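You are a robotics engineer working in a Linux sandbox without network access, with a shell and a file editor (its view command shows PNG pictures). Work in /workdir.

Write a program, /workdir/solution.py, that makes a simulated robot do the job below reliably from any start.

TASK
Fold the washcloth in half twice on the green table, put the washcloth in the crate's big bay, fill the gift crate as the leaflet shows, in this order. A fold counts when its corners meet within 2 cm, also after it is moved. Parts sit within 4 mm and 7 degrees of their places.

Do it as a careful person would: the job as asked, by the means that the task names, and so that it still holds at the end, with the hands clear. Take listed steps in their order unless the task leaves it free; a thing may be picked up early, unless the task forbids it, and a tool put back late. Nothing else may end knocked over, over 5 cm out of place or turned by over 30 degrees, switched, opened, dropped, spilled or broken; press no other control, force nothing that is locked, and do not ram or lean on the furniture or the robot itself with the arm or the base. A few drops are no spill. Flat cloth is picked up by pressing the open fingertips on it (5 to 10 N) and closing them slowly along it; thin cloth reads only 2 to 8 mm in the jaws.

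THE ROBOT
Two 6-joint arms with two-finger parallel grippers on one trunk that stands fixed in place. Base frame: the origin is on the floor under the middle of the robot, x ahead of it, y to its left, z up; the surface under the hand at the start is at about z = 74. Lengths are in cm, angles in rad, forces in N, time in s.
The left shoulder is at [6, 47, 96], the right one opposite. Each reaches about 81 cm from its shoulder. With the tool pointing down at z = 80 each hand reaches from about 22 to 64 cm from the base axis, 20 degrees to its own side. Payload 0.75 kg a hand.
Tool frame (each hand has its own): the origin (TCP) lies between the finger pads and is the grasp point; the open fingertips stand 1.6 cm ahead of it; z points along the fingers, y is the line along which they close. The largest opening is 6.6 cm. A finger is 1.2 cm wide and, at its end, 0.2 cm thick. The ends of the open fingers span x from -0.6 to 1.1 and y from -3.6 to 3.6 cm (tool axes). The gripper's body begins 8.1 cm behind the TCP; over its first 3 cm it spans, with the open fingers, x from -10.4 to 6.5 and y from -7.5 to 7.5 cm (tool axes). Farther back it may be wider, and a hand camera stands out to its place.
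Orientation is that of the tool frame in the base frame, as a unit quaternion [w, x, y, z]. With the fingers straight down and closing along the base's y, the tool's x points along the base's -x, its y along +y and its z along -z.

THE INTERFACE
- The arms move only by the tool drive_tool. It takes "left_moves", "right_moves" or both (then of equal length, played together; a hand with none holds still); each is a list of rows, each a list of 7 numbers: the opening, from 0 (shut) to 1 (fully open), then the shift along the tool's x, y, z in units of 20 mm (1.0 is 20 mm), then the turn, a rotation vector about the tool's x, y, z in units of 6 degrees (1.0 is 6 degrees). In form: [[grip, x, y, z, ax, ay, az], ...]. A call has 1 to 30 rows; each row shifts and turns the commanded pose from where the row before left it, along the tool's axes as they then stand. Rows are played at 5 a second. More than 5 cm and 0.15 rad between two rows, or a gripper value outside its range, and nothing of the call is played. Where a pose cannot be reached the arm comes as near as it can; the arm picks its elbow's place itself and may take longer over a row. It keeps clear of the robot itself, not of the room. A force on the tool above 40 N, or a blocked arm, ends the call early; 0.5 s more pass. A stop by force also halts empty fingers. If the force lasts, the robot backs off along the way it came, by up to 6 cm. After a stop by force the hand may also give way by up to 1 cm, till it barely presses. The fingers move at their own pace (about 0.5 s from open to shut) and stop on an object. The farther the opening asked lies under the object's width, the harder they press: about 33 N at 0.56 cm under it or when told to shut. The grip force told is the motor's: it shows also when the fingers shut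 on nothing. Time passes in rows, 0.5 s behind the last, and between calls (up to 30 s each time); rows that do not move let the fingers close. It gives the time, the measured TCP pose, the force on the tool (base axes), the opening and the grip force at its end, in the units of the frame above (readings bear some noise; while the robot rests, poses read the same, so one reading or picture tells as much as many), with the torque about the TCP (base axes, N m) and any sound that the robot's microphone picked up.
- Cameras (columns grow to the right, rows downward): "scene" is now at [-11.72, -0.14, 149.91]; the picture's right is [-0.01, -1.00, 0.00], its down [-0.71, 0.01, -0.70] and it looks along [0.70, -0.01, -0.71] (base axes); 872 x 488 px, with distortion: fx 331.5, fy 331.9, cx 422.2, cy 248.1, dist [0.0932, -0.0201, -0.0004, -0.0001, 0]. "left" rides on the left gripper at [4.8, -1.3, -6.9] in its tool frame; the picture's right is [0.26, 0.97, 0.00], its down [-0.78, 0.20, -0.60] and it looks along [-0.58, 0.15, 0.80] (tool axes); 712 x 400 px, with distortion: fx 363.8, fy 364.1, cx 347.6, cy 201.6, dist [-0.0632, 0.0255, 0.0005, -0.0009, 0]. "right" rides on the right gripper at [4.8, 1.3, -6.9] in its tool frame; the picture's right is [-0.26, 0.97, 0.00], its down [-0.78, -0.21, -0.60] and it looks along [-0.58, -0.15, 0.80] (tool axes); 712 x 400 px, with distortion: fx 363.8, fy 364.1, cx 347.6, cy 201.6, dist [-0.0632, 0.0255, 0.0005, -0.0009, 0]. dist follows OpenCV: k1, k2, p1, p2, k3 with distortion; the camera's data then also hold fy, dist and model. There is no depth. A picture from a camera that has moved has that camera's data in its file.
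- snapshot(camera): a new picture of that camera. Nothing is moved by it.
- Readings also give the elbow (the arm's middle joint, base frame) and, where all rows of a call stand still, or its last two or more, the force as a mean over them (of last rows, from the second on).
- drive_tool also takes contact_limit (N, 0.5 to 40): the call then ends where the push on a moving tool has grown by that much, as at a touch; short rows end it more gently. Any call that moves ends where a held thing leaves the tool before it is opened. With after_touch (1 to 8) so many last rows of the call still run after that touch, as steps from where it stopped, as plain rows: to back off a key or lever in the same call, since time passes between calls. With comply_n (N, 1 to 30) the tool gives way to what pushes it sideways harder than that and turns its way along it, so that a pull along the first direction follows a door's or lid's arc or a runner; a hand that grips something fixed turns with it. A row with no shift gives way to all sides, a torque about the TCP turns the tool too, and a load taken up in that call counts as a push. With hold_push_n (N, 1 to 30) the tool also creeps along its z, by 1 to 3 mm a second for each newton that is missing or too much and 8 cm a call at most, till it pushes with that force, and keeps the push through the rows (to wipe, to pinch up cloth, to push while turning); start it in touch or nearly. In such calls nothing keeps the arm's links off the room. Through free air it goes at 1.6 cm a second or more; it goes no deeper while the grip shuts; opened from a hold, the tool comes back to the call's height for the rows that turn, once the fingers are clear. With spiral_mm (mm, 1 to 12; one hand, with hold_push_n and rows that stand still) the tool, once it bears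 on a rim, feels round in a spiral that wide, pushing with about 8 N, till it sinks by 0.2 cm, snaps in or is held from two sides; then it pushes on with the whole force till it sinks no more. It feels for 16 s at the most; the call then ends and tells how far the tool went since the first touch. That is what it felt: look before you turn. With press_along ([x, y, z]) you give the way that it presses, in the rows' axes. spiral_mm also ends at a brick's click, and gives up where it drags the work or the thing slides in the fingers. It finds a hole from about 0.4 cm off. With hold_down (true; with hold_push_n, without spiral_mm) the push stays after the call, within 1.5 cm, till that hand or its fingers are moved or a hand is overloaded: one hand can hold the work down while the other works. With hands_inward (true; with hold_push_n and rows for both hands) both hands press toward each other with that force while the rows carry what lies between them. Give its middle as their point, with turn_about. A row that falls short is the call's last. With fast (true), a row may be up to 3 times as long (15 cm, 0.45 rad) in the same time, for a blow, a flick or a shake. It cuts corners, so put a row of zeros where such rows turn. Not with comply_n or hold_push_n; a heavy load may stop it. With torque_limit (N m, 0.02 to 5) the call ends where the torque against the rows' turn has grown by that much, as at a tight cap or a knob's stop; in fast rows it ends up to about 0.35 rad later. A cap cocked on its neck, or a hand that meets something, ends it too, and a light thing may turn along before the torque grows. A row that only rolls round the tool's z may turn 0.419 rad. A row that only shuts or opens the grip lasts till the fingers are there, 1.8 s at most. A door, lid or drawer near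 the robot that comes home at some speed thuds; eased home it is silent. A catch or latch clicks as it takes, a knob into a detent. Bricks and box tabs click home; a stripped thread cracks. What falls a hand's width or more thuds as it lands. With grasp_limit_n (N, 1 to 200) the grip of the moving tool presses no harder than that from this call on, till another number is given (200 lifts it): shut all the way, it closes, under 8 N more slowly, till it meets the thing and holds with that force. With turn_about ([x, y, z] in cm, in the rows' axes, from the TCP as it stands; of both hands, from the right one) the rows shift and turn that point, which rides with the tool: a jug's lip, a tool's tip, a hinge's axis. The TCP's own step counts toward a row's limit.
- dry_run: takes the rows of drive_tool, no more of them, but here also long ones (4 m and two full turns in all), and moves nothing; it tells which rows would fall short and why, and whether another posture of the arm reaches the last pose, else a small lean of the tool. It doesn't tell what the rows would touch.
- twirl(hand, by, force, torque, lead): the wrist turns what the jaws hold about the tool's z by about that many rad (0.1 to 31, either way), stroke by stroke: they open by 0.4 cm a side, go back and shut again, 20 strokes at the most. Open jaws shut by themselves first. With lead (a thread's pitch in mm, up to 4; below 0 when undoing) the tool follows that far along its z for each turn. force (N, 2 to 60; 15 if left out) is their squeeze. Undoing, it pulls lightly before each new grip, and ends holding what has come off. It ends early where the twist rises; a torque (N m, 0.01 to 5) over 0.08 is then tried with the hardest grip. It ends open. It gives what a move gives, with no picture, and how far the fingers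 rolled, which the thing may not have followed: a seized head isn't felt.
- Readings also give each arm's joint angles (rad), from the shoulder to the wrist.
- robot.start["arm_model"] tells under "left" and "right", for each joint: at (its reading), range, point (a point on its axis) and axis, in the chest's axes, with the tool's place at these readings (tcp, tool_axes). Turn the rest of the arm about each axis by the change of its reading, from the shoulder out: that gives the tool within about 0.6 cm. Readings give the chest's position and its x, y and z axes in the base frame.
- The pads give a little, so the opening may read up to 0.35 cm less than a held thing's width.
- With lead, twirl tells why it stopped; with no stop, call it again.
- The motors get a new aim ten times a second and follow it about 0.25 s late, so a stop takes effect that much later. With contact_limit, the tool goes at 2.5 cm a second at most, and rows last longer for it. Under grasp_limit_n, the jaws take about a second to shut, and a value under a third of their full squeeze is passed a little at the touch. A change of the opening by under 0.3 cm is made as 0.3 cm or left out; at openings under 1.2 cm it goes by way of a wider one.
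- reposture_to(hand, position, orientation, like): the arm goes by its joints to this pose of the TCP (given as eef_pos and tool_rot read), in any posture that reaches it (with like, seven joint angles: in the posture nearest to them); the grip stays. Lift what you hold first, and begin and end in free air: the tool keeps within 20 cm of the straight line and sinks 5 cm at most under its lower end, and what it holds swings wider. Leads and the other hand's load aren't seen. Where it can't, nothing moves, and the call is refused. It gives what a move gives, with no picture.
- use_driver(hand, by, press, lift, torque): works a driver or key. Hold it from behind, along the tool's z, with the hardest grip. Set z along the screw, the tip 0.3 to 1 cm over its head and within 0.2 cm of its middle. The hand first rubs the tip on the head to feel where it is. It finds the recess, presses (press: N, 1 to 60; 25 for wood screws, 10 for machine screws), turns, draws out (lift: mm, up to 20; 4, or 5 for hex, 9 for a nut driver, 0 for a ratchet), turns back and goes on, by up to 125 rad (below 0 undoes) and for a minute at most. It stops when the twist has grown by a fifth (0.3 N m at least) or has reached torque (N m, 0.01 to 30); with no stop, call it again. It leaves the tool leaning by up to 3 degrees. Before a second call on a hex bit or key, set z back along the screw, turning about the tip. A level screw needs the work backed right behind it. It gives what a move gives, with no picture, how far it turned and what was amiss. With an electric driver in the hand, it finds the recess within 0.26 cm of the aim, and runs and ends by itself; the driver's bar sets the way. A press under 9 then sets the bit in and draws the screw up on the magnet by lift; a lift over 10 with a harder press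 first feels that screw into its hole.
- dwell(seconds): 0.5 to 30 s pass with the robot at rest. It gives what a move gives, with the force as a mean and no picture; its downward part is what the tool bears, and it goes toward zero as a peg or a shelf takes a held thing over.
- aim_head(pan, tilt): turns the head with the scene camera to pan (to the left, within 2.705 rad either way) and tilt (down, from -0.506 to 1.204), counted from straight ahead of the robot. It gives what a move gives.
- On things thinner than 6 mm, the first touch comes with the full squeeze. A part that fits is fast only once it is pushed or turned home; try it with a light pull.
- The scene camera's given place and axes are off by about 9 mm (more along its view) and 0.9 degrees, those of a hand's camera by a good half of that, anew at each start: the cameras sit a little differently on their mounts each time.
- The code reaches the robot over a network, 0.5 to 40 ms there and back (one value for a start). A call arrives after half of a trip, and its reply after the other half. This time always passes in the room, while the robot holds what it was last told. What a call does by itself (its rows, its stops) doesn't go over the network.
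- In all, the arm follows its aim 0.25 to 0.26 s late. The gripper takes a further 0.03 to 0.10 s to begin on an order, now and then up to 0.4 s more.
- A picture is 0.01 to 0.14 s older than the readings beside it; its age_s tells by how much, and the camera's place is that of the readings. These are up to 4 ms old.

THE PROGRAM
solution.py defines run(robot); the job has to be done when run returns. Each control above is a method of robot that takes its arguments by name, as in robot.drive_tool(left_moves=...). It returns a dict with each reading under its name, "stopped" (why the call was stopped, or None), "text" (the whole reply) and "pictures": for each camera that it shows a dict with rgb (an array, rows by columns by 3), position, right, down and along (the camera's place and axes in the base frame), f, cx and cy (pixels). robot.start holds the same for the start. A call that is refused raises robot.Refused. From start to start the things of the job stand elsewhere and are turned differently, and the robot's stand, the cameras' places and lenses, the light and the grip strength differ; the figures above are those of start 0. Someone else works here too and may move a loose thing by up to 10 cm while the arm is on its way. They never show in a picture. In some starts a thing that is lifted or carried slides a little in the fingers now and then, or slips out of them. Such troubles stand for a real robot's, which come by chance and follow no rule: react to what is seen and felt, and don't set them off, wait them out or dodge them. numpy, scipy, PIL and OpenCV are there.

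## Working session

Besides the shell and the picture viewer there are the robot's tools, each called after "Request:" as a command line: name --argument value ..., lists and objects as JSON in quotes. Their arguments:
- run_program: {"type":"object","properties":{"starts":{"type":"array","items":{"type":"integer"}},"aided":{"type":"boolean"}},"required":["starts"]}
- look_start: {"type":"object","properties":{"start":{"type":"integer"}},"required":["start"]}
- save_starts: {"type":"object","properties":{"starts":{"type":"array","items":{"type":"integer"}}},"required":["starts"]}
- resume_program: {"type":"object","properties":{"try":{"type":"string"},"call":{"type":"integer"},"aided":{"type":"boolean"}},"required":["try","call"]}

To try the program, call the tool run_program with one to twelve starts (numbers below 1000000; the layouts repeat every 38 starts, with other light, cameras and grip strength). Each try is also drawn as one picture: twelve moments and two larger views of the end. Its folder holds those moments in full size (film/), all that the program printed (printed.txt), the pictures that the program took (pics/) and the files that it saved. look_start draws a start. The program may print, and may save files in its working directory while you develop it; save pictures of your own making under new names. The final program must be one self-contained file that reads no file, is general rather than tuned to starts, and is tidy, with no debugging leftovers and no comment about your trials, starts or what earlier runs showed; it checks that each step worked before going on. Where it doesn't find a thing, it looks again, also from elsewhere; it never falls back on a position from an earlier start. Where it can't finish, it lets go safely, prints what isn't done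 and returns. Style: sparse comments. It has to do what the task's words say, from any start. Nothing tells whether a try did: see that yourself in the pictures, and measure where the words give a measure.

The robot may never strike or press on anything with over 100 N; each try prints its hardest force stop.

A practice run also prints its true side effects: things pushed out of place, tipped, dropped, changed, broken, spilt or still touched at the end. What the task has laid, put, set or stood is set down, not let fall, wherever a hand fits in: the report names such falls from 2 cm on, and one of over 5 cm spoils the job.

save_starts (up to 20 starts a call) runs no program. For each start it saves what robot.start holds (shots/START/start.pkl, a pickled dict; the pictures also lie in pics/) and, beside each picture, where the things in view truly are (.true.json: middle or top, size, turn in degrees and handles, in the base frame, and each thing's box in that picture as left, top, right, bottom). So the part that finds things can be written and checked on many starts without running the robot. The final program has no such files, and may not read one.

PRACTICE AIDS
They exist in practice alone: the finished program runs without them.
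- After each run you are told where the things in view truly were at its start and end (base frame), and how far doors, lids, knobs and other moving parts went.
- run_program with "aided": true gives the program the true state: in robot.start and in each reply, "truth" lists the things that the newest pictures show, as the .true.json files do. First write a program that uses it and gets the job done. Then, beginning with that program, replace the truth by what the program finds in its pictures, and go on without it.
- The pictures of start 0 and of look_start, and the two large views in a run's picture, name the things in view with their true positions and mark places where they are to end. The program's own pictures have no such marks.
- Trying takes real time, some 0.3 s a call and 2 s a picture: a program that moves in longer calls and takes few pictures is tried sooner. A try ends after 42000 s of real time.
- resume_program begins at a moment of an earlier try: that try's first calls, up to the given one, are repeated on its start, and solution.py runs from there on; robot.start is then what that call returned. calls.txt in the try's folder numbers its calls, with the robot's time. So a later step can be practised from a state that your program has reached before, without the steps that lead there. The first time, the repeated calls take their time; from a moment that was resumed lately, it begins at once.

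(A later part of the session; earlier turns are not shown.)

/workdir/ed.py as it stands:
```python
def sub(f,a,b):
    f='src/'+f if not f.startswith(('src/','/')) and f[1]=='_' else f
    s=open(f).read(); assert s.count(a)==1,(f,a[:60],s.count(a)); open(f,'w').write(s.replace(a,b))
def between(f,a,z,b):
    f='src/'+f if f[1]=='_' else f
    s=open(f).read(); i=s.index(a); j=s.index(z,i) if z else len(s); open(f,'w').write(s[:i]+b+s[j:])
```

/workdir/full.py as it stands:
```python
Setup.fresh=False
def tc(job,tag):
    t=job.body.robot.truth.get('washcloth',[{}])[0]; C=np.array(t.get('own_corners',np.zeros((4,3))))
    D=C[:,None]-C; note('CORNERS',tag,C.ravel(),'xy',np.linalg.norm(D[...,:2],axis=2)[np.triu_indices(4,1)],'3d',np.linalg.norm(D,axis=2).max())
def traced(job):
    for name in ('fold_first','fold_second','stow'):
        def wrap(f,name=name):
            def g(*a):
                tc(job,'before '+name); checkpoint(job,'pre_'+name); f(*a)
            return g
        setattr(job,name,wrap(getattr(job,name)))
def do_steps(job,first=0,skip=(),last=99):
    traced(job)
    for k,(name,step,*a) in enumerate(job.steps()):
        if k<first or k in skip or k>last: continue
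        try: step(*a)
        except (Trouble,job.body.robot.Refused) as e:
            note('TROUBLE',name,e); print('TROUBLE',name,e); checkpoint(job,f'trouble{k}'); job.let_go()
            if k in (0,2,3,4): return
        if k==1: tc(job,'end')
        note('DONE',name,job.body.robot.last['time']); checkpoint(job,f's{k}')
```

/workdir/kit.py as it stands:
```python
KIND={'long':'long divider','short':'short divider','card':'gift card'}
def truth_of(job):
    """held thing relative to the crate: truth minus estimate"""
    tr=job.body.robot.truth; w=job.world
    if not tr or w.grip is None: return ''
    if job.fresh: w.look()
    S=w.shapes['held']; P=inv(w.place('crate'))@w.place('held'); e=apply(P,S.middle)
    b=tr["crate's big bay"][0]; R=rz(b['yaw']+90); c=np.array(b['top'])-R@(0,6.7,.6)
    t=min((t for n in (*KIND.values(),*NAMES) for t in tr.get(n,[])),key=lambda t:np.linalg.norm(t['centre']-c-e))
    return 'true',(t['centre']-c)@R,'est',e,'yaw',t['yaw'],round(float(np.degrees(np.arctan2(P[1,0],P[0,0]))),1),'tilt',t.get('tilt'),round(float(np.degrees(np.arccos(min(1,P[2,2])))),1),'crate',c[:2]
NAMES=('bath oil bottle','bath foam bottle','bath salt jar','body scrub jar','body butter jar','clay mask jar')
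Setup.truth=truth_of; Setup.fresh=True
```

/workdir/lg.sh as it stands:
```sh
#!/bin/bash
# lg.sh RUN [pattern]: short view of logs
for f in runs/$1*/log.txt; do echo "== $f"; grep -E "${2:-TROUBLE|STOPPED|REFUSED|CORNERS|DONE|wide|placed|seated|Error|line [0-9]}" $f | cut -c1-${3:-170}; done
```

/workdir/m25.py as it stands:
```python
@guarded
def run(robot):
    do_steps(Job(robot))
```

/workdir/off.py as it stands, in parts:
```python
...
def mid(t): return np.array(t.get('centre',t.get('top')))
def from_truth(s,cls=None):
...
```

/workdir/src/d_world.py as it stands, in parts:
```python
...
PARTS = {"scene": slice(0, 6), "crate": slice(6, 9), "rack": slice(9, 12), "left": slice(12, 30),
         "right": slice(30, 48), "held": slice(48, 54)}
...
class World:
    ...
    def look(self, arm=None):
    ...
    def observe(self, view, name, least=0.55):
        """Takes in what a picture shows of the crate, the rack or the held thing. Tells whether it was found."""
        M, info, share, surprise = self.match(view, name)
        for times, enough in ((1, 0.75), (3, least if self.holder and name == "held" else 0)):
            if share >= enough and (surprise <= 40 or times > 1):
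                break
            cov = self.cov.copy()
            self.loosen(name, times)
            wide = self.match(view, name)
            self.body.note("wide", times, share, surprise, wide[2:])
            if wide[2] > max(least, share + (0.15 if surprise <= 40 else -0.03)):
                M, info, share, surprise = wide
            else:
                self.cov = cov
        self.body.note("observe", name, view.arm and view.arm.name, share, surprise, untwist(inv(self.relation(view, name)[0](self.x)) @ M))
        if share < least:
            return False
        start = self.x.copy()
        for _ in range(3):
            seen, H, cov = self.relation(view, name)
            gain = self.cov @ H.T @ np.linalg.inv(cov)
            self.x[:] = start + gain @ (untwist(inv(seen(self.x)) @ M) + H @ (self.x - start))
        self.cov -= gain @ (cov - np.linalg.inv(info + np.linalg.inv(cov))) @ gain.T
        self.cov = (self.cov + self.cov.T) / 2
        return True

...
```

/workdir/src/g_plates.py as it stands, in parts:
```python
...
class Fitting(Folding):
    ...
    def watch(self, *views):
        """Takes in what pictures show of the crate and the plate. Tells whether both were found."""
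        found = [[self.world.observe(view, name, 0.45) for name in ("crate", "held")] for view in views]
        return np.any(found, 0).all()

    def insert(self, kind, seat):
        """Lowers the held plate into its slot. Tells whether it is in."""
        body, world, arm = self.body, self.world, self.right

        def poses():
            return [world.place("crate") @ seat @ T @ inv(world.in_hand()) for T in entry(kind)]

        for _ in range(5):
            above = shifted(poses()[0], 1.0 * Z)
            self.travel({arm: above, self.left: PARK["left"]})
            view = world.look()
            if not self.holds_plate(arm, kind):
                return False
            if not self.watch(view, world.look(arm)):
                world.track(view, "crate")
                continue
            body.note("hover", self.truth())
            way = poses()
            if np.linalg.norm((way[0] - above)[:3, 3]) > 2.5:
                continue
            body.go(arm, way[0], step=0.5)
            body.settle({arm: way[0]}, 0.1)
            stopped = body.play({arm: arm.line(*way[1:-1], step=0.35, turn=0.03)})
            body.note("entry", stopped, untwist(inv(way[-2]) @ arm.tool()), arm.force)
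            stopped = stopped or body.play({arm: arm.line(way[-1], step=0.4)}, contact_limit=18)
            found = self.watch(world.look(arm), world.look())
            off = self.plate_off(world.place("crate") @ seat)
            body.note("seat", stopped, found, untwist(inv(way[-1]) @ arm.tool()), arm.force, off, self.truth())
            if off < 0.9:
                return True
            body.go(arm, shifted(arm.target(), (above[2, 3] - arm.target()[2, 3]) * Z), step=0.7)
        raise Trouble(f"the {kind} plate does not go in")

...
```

View /workdir/tmp/m.png

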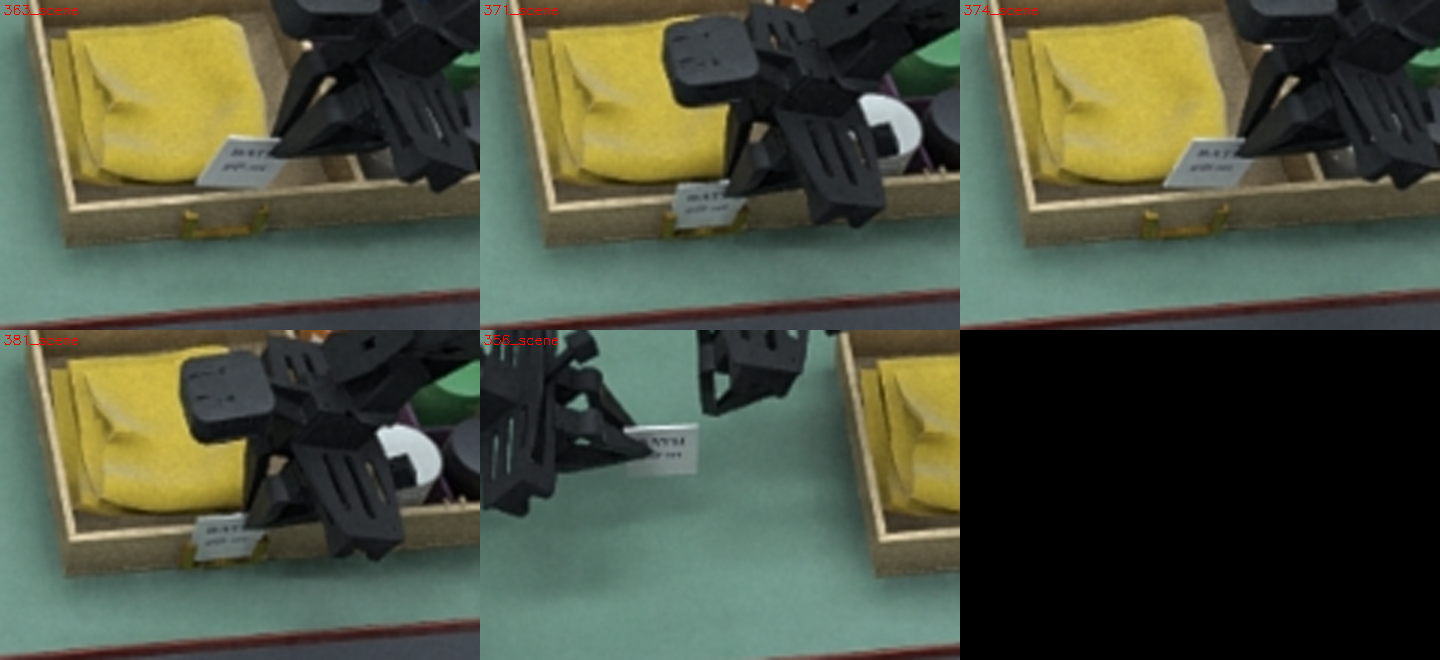

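```bash
cd /workdir && python3 - <<'E'
from ed import *
sub('d_world.py','''            if wide[2] > max(least, share + (0.15 if surprise <= 40 else -0.03)):''','''            if wide[2] > max(0.68 if name == "held" else least, share + (0.15 if surprise <= 40 else -0.03)):''')
sub('g_plates.py','''        for _ in range(5):
            above''','''        for attempt in range(5):
            above''')
sub('g_plates.py','''            found = self.watch(world.look(arm), world.look())''','''            found = self.watch(world.look(), world.look(arm))''')
sub('g_plates.py','''            if off < 0.9:
                return True''','''            if off < 0.9 and (found or attempt > 1):
                return True''')
E
sed -n '/def observe/,/return True/p' src/d_world.py | head -24; ./build.sh spy.py kit.py full.py m25.py; python3 t27.py | cut -c1-150 | head -3; python3 - <<'E'
from off import *
for s in range(38):
    job,t=from_truth(s); w=job.world
    print(s,w.x[PARTS['crate']][:2],mid(t['washcloth'][0])[:2],np.degrees(w.x[PARTS['rack']][2]).round(),w.x[PARTS['rack']][:2],end=' | ' if s%2==0 else '\n')
E
```

```text
    def observe(self, view, name, least=0.55):
        """Takes in what a picture shows of the crate, the rack or the held thing. Tells whether it was found."""
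        M, info, share, surprise = self.match(view, name)
        for times, enough in ((1, 0.75), (3, least if self.holder and name == "held" else 0)):
            if share >= enough and (surprise <= 40 or times > 1):
                break
            cov = self.cov.copy()
            self.loosen(name, times)
            wide = self.match(view, name)
            self.body.note("wide", times, share, surprise, wide[2:])
            if wide[2] > max(0.68 if name == "held" else least, share + (0.15 if surprise <= 40 else -0.03)):
                M, info, share, surprise = wide
            else:
                self.cov = cov
        self.body.note("observe", name, view.arm and view.arm.name, share, surprise, untwist(inv(self.relation(view, name)[0](self.x)) @ M))
        if share < least:
            return False
        start = self.x.copy()
        for _ in range(3):
            seen, H, cov = self.relation(view, name)
            gain = self.cov @ H.T @ np.linalg.inv(cov)
            self.x[:] = start + gain @ (untwist(inv(seen(self.x)) @ M) + H @ (self.x - start))
        self.cov -= gain @ (cov - np.linalg.inv(info + np.linalg.inv(cov))) @ gain.T
        self.cov = (self.cov + self.cov.T) / 2
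2012 solution.py
0 ora:30 blu:0 pin:0 gre:48 whi:0 bla:0 0.3
2 ora:0 blu:0 pin:45 gre:0 whi:0 bla:18 0.2
16 ora:45 blu:30 pin:24 gre:6 whi:6 bla:0 0.3
0 [ 38.3 -30. ] [48.6  6.9] -108.0 [37.9 32.6] | 1 [ 38.3 -30. ] [42.2  5.2] -94.0 [41.1 32.8]
2 [ 38.3 -40. ] [45.5 -4. ] -106.0 [44.8 32.1] | 3 [ 38.3 -40. ] [48.  -3.7] -103.0 [45.3 31.9]
4 [ 38.3 -40. ] [50.5 -4.2] -66.0 [40.7 24.6] | 5 [ 38.3 -35. ] [46.5  0.1] -64.0 [36.  29.8]
6 [ 38.3 -40. ] [45.  -4.1] -81.0 [41.2 26.5] | 7 [ 38.3 -30. ] [44.1  5.8] -65.0 [38.82 40.5 ]
8 [ 38.3 -30. ] [43.4  5.8] -120.0 [40.3  37.95] | 9 [ 38.3 -30. ] [52.3  4.3] -105.0 [32.5 37.2]
10 [ 38.3 -30. ] [47.7  7.1] -108.0 [40.3 32.4] | 11 [ 38.3 -30. ] [46.   6.9] -90.0 [30.7 32. ]
12 [ 38.3 -30. ] [46.5  5.2] -107.0 [41.2 42.2] | 13 [ 38.3 -30. ] [52.4  5.3] -89.0 [45.3 31.8]
14 [ 38.3 -30. ] [40.6  7. ] -59.0 [34.9 33. ] | 15 [ 38.3 -30. ] [41.7  5.4] -87.0 [32.  32.8]
16 [ 43.3 -35. ] [50.6  1.2] -50.0 [41.3 32.9] | 17 [ 38.3 -30. ] [40.4  3.9] -115.0 [42.2 39. ]
18 [ 38.3 -35. ] [44.8  1.3] -94.0 [42.7 33.7] | 19 [ 38.3 -30. ] [42.4  6.2] -55.0 [40.9 34.5]
20 [ 38.3 -30. ] [45.9  6.7] -70.0 [39.  32.1] | 21 [ 38.3 -30. ] [51.9  6.9] -64.0 [35.1 35. ]
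22 [ 38.3 -40. ] [49.3 -3.6] -101.0 [32.  28.7] | 23 [ 38.3 -30. ] [47.7  6.7] -94.0 [35.2 35.9]
24 [ 38.3 -30. ] [49.2  5.5] -115.0 [39.1 36.3] | 25 [ 38.3 -40. ] [47.4 -3.1] -58.0 [35.5 27.1]
26 [ 38.3 -40. ] [44.5 -5.7] -86.0 [35.8 28.2] | 27 [ 38.3 -30. ] [46.8  6.9] -108.0 [45.2 32.6]
28 [ 38.3 -30. ] [42.9  5.4] -110.0 [45.1 41.1] | 29 [ 38.3 -30. ] [50.2  6.2] -122.0 [38.4 35.4]
30 [ 38.3 -30. ] [44.9  4.8] -101.0 [33.8 32.8] | 31 [ 38.3 -30. ] [46.5  5.1] -102.0 [34.6 34.4]
32 [ 38.3 -30. ] [48.4  6.8] -118.0 [35.2 34.2] | 33 [ 43.3 -35. ] [47.9  0.6] -85.0 [38.2 26.6]
34 [ 38.3 -30. ] [43.7  4.9] -92.0 [44.9 33.2] | 35 [ 38.3 -35. ] [39.1 -0.1] -89.0 [39.6 36.6]
36 [ 38.3 -30. ] [47.7  4.8] -71.0 [43.35 36.73] | 37 [ 38.3 -30. ] [50.8  3.9] -95.0 [41.5 37.4]
```

Request:
run_program --starts '[26]' --aided true

```text
start 26: the program ran to its end; ended at 496 s after 337 calls; force stops 0; side effects: none; picture: runs/042_start26/film.png
truly, at the start (base frame, cm): washcloth middle [44.5, -5.7, 74.4], its own corners [[29.9, 9.4, 74.3], [29.3, -20.0, 74.3], [58.5, -20.5, 74.4], [59.7, 8.5, 74.3]], 100% lying open; green table top [65.5, -13.0, 74.0], turned -90.0 degrees; crate's big bay top [38.3, -33.3, 74.6], turned -90.0 degrees; long divider middle [40.3, 28.5, 76.5], turned -86.0 degrees; short divider middle [35.6, 31.4, 76.5], turned -86.0 degrees; short divider middle [31.1, 31.0, 76.5], turned -86.0 degrees; gift card middle [34.1, 20.8, 77.2], turned -86.0 degrees; bath oil bottle middle [66.7, -34.1, 78.9], turned -150.0 degrees; bath foam bottle middle [65.0, -25.6, 78.9], turned 150.0 degrees; bath salt jar middle [75.6, -42.3, 77.7], turned 21.0 degrees; body scrub jar middle [56.0, -50.1, 77.7], turned -22.0 degrees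; body butter jar middle [58.2, -34.7, 77.2], turned -111.0 degrees; clay mask jar middle [66.9, -46.7, 77.2], turned 20.0 degrees; gift crate middle [38.0, -40.0, 76.6], turned -90.0 degrees; divider rack middle [35.8, 28.2, 74.7], turned -86.0 degrees
truly, at the end (base frame, cm): washcloth middle [39.8, -31.2, 75.8], its own corners [[46.7, -27.4, 74.9], [46.7, -23.8, 76.6], [47.5, -23.9, 76.3], [47.7, -25.2, 76.0]], 25% lying open; green table top [65.5, -13.0, 74.0], turned -90.0 degrees; crate's big bay top [38.3, -33.4, 74.6], turned -90.0 degrees; long divider middle [38.3, -50.1, 76.7], turned 180.0 degrees; short divider middle [41.5, -50.2, 76.7], turned -90.0 degrees; short divider middle [35.1, -50.1, 76.7], turned -90.0 degrees; gift card middle [28.0, -34.0, 78.0], turned -90.0 degrees; bath oil bottle middle [44.8, -47.0, 79.5], turned -117.0 degrees; bath foam bottle middle [44.5, -53.5, 79.5], turned 175.0 degrees; bath salt jar middle [38.5, -46.7, 78.3], turned -27.0 degrees; body scrub jar middle [38.2, -53.4, 78.3], turned -64.0 degrees; body butter jar middle [32.1, -46.9, 77.8], turned -79.0 degrees; clay mask jar middle [31.6, -53.6, 77.8], turned 61.0 degrees; gift crate middle [38.0, -40.1, 76.6], turned -90.0 degrees; divider rack middle [35.7, 28.2, 74.7], turned -86.0 degrees
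```

Request:
run_program --starts '[9]' --aided true

```text
start 9: the program ran to its end; ended at 474 s after 324 calls; force stops 0; side effects: none; picture: runs/043_start9/film.png
truly, at the start (base frame, cm): washcloth middle [52.3, 4.3, 74.4], its own corners [[37.0, 18.6, 74.3], [37.8, -10.8, 74.3], [67.0, -9.8, 74.4], [66.8, 19.2, 74.3]], 99% lying open; green table top [65.5, -3.0, 74.0], turned -90.0 degrees; crate's big bay top [38.3, -23.3, 74.6], turned -90.0 degrees; long divider middle [36.9, 36.0, 76.5], turned -105.0 degrees; short divider middle [33.4, 40.3, 76.5], turned -105.0 degrees; short divider middle [29.0, 41.5, 76.5], turned -105.0 degrees; gift card middle [28.6, 30.8, 77.2], turned -105.0 degrees; bath oil bottle middle [73.2, -49.4, 78.9], turned 125.0 degrees; bath foam bottle middle [61.6, -18.1, 78.9], turned -129.0 degrees; bath salt jar middle [66.3, -39.8, 77.7], turned -68.0 degrees; body scrub jar middle [55.2, -39.1, 77.7], turned -110.0 degrees; body butter jar middle [55.4, -27.1, 77.2], turned -136.0 degrees; clay mask jar middle [65.3, -30.4, 77.2], turned -25.0 degrees; gift crate middle [38.0, -30.0, 76.6], turned -90.0 degrees; divider rack middle [32.5, 37.2, 74.7], turned -105.0 degrees
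truly, at the end (base frame, cm): washcloth middle [39.4, -21.2, 75.8], its own corners [[45.0, -14.6, 74.9], [44.8, -13.7, 76.9], [45.1, -13.7, 76.0], [45.4, -13.8, 75.2]], 25% lying open; green table top [65.5, -3.0, 74.0], turned -90.0 degrees; crate's big bay top [38.3, -23.3, 74.6], turned -90.0 degrees; long divider middle [38.4, -40.0, 76.7], turned 180.0 degrees; short divider middle [41.6, -40.0, 76.7], turned -90.0 degrees; short divider middle [35.2, -40.0, 76.7], turned -90.0 degrees; gift card middle [28.0, -23.9, 78.0], turned -90.0 degrees; bath oil bottle middle [44.8, -36.9, 79.5], turned 82.0 degrees; bath foam bottle middle [44.7, -43.5, 79.5], turned -112.0 degrees; bath salt jar middle [38.4, -36.6, 78.3], turned -30.0 degrees; body scrub jar middle [38.4, -43.5, 78.3], turned -165.0 degrees; body butter jar middle [32.0, -36.7, 77.8], turned -112.0 degrees; clay mask jar middle [31.9, -43.4, 77.8], turned -85.0 degrees; divider rack middle [32.3, 37.2, 74.7], turned -104.0 degrees; gift crate middle [38.0, -30.0, 76.6], turned -90.0 degrees
```

```bash
cd /workdir; for r in 042 043; do head -1 runs/$r*/times.txt; tail -1 runs/$r*/times.txt; ./lg.sh $r "TROUBLE|STOPPED|REFUSED|CORNERS|DONE|Error|line [0-9]|pinch|crease" 170; done
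```

```text
1 reposture_to 0.8 2.8 7084
337 drive_tool 496.2 15.6 16
== runs/042_start26/log.txt
019 DONE finding things 27.30
022 CORNERS before fold_first [ 29.9   9.4  74.3  29.3 -20.   74.3  58.5 -20.5  74.4  59.7   8.5  74.3] xy [29.41 41.38 29.81 29.2  41.67 29.02] 3d 41.67
031 pinch None (([-0.68  0.79 -0.17] 0.36) ([-0.53 -0.31  0.11] 0.40))
040 CORNERS before fold_second [ 44.7  11.   74.3  44.7 -18.8  74.4  45.5 -17.5  74.8  45.4  12.1  74.8] xy [29.8  28.51  1.3   1.53 30.91 29.6 ] 3d 30.91
047 pinch None (([-0.63  0.2   0.13] 1.04))
053 crease 0.49 0.02 0.19 -0.57
057 CORNERS before stow [44.7 11.1 74.3 44.  11.5 76.  45.1 12.2 75.4 45.5 12.2 74.8] xy [0.81 1.17 1.36 1.3  1.66 0.4 ] 3d 2.04
064 pinch None (([-0.58  0.31  0.03] 1.20))
076 CORNERS end [ 46.7 -27.4  74.9  46.6 -23.8  76.6  47.5 -23.8  76.3  47.6 -25.1  76. ] xy [3.6  3.69 2.47 0.9  1.64 1.3 ] 3d 3.98
076 DONE the washcloth 127.30
103 DONE the long divider 164.20
123 STOPPED drive_tool stopped in row 8 (right hand): the force on the tool changed by as much as was asked; the commanded pose now lies on the row's line, as far along a
137 STOPPED drive_tool stopped in row 8 (right hand): the force on the tool changed by as much as was asked; the commanded pose now lies on the row's line, as far along a
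155 DONE the first short divider 231.90
183 DONE the second short divider 272.60
202 DONE the orange jar 301.40
221 DONE the blue jar 331.10
244 DONE the pink jar 365.80
266 DONE the green jar 393.40
289 DONE the white jar 422.50
308 DONE the black jar 452.30
336 DONE the gift card 492.30
337 DONE clearing the hands 496.20
1 reposture_to 0.8 2.8 228
324 drive_tool 473.6 12.3 3039
== runs/043_start9/log.txt
019 DONE finding things 27.70
022 CORNERS before fold_first [ 37.   18.6  74.3  37.8 -10.8  74.3  67.   -9.8  74.4  66.8  19.2  74.3] xy [29.41 41.31 29.81 29.22 41.73 29.  ] 3d 41.73
031 pinch None (([-0.46  0.95  0.08] 0.58) ([-1.25 -0.68  0.26] 0.41))
040 CORNERS before fold_second [45.4 21.  74.3 44.8 -8.6 74.4 45.5 -7.5 74.9 46.  22.1 74.8] xy [29.61 28.5   1.25  1.3  30.72 29.6 ] 3d 30.73
049 pinch None (([-0.82  0.36  0.01] 0.70))
055 crease -0.20 -0.01 0.01 0.42
059 CORNERS before stow [46.1 13.2 74.3 45.7 12.7 76.2 46.3 13.8 75.5 46.8 14.3 74.8] xy [0.64 0.63 1.3  1.25 1.94 0.71] 3d 2.39
066 pinch None (([-0.55  0.43  0.05] 1.48))
078 CORNERS end [ 44.9 -14.6  74.9  44.7 -13.7  76.9  45.  -13.8  76.   45.3 -13.8  75.2] xy [0.92 0.81 0.89 0.32 0.61 0.3 ] 3d 2.20
078 DONE the washcloth 133.60
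102 DONE the long divider 166.90
129 DONE the first short divider 203.20
158 DONE the second short divider 243.30
179 DONE the orange jar 276.50
195 DONE the blue jar 304.10
217 DONE the pink jar 334.80
239 DONE the green jar 360.90
262 DONE the white jar 388.80
284 DONE the black jar 418.70
309 STOPPED drive_tool stopped in row 3 (right hand): the force on the tool changed by as much as was asked; the commanded pose now lies on the row's line, as far along a
323 DONE the gift card 470.10
324 DONE clearing the hands 473.60
```

```bash
cd /workdir
ls runs/042*/pics | grep png | sed -n 18,34p | tr '\n' ' '; awk '$1>=57 && $1<=77' runs/042*/log.txt | grep -v -E "^[0-9]+ (fit|jar )" | cut -c1-200; awk '$1>=104 && $1<=156' runs/042*/log.txt | grep -v -E "^[0-9]+ (fit|jar |wide|observe crate)" | cut -c1-260
```

```text
049_scene.png 054_scene.png 062_scene.png 064_scene.png 068_scene.png 069_scene.png 074_scene.png 082_scene.png 088_scene.png 089_scene.png 094_left.png 101_scene.png 102_right.png 109_scene.png 110_right.png 119_scene.png 120_right.png 057 cloth [39.2   4.44] [16.22 15.48]
057 CORNERS before stow [44.7 11.1 74.3 44.  11.5 76.  45.1 12.2 75.4 45.5 12.2 74.8] xy [0.81 1.17 1.36 1.3  1.66 0.4 ] 3d 2.04
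057 CHECKPOINT pre_stow call 57
064 pinch None (([-0.58  0.31  0.03] 1.20))
066 lifted None (1.12)
068 observe crate None 1.00 0.05 [-0.   -0.02  0.   -0.   -0.   -0.  ]
073 observe crate None 1.00 0.03 [-0.   -0.02  0.   -0.   -0.   -0.  ]
073 observe rack None 0.83 0.06 [-0.02 -0.   -0.    0.    0.    0.  ]
074 cloth [ 40.5  -32.18] [16.31 15.84]
076 CORNERS end [ 46.7 -27.4  74.9  46.6 -23.8  76.6  47.5 -23.8  76.3  47.6 -25.1  76. ] xy [3.6  3.69 2.47 0.9  1.64 1.3 ] 3d 3.98
076 DONE the washcloth 127.30
076 CHECKPOINT s1 call 76
105 observe rack left 0.95 1.21 [ 0.06  0.04  0.1   0.   -0.   -0.  ]
108 left grip [-0.03  0.07  0.01 -0.    0.   -0.  ] 0.16
109 drawn 0.16 (true [-3.  71.4  7.3] est [-2.91 71.45  7.27] yaw -86.00 -86.30 tilt 0 0.40 crate [ 38.3 -40. ])
111 observe held None 0.87 3.30 [-0.15 -0.09 -0.19  0.    0.03 -0.01]
112 observe held right 0.73 0.87 [ 0.01  0.07 -0.05 -0.    0.01  0.01]
116 right grip None [ 0.14  0.04  0.03 -0.    0.01  0.01] 0.16 (true [-4.6 43.1  7.8] est [-4.52 43.19  7.93] yaw -91.00 -90.60 tilt 3 2.00 crate [ 38.3 -40. ])
120 observe held None 0.84 8.81 [ 0.03 -0.13 -0.34 -0.   -0.05  0.02]
120 observe held right 0.92 1.31 [ 0.   -0.01 -0.04  0.    0.   -0.01]
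120 hover (true [  3.3 -10.   10. ] est [  3.24 -10.06  10.32] yaw -90.00 -89.20 tilt 4 6.60 crate [ 38.3 -40. ])
122 entry None [-0.03 -0.25 -0.2   0.01  0.    0.01] [ 0.8 -0.6  2.1]
123 STOPPED drive_tool stopped in row 8 (right hand): the force on the tool changed by as much as was asked; the commanded pose now lies on the row's line, as far along as the tool got
125 observe held None 0.94 2.46 [ 0.01  0.07  0.15  0.    0.01 -0.01]
125 observe held right 0.84 0.45 [ 0.03 -0.02 -0.01 -0.   -0.   -0.  ]
125 seat stopped in row 8 (right hand): the force on the tool changed by as much as was asked; the commanded pose now lies on the row's line, as far along as the tool got True [-0.38 -0.42 -2.02  0.02 -0.   -0.01] [-1.   0.8  4.2] 2.19 (true [  3.8 -10.2   4.7
130 observe held None 0.84 0.61 [ 0.    0.02  0.08  0.    0.   -0.  ]
130 observe held right 0.65 2.19 [-0.09 -0.03 -0.01  0.    0.    0.  ]
130 hover (true [  3.3 -10.2  10.4] est [  3.2  -10.24  10.44] yaw -90.00 -89.80 tilt 11 9.20 crate [ 38.3 -40. ])
136 entry None [ 0.04 -0.21 -0.18  0.01 -0.    0.01] [ 1.  -1.4  2. ]
137 STOPPED drive_tool stopped in row 8 (right hand): the force on the tool changed by as much as was asked; the commanded pose now lies on the row's line, as far along as the tool got
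139 observe held None 0.88 1.05 [ 0.02  0.04  0.09  0.    0.   -0.01]
139 observe held right 0.83 0.11 [ 0.01  0.   -0.   -0.   -0.   -0.  ]
139 seat stopped in row 8 (right hand): the force on the tool changed by as much as was asked; the commanded pose now lies on the row's line, as far along as the tool got True [-0.37 -0.33 -2.02  0.01 -0.   -0.01] [-2.6 -0.3  4.9] 2.06 (true [  3.6 -10.2   4.7
144 observe held None 0.94 0.58 [-0.15 -0.02  0.22 -0.    0.07  0.  ]
144 observe held right 0.89 0.83 [-0.15  0.    0.03 -0.    0.   -0.  ]
144 hover (true [  3.3 -10.2  10.5] est [  3.19 -10.28  10.63] yaw -90.00 -89.80 tilt 12 12.50 crate [ 38.3 -40. ])
150 entry None [ 0.08 -0.07 -0.21  0.   -0.    0.01] [0.1 0.1 1.3]
153 observe held None 0.87 0.08 [-0.01 -0.04 -0.03 -0.    0.    0.  ]
153 observe held right 0.93 0.43 [-0.01  0.03 -0.01  0.    0.   -0.  ]
153 seat None True [-0.01 -0.08 -0.22 -0.   -0.   -0.01] [-2.5 -0.4  8.1] 0.15 (true [  3.4 -10.1   2.7] est [  3.31 -10.11   2.82] yaw -90.00 -89.50 tilt 0 0.30 crate [ 38.3 -40.1])
155 observe held right 0.66 0.38 [-0.01  0.14 -0.02  0.   -0.    0.  ]
155 stands True 0.04 (true [  3.4 -10.1   2.7] est [  3.36 -10.08   2.68] yaw -90.00 -89.90 tilt 0 0.10 crate [ 38.3 -40.1])
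155 DONE the first short divider 231.90
155 CHECKPOINT s3 call 155
```

```bash
cd /workdir && wc -l src/*.py && cat build.sh
```

```text
   70 src/a_base.py
  321 src/b_vision.py
  290 src/c_robot.py
  309 src/d_world.py
  181 src/e_setup.py
  279 src/f_cloth.py
  171 src/g_plates.py
  258 src/h_jars.py
   38 src/i_job.py
 1917 total
#!/bin/bash
# build.sh [extra files...]: concatenates src/*.py (and dev mains) into solution.py
python3 - "$@" <<'PY'
import sys,glob,re
parts=[]
for f in sorted(glob.glob('src/[a-z]_*.py'))+sys.argv[1:]:
    t=''.join(l for l in open(f) if not l.startswith('from src.'))
    parts.append(t.strip('\n'))
open('solution.py','w').write('\n\n\n'.join(parts)+'\n')
PY
python3 -m py_compile solution.py && wc -l solution.py
```

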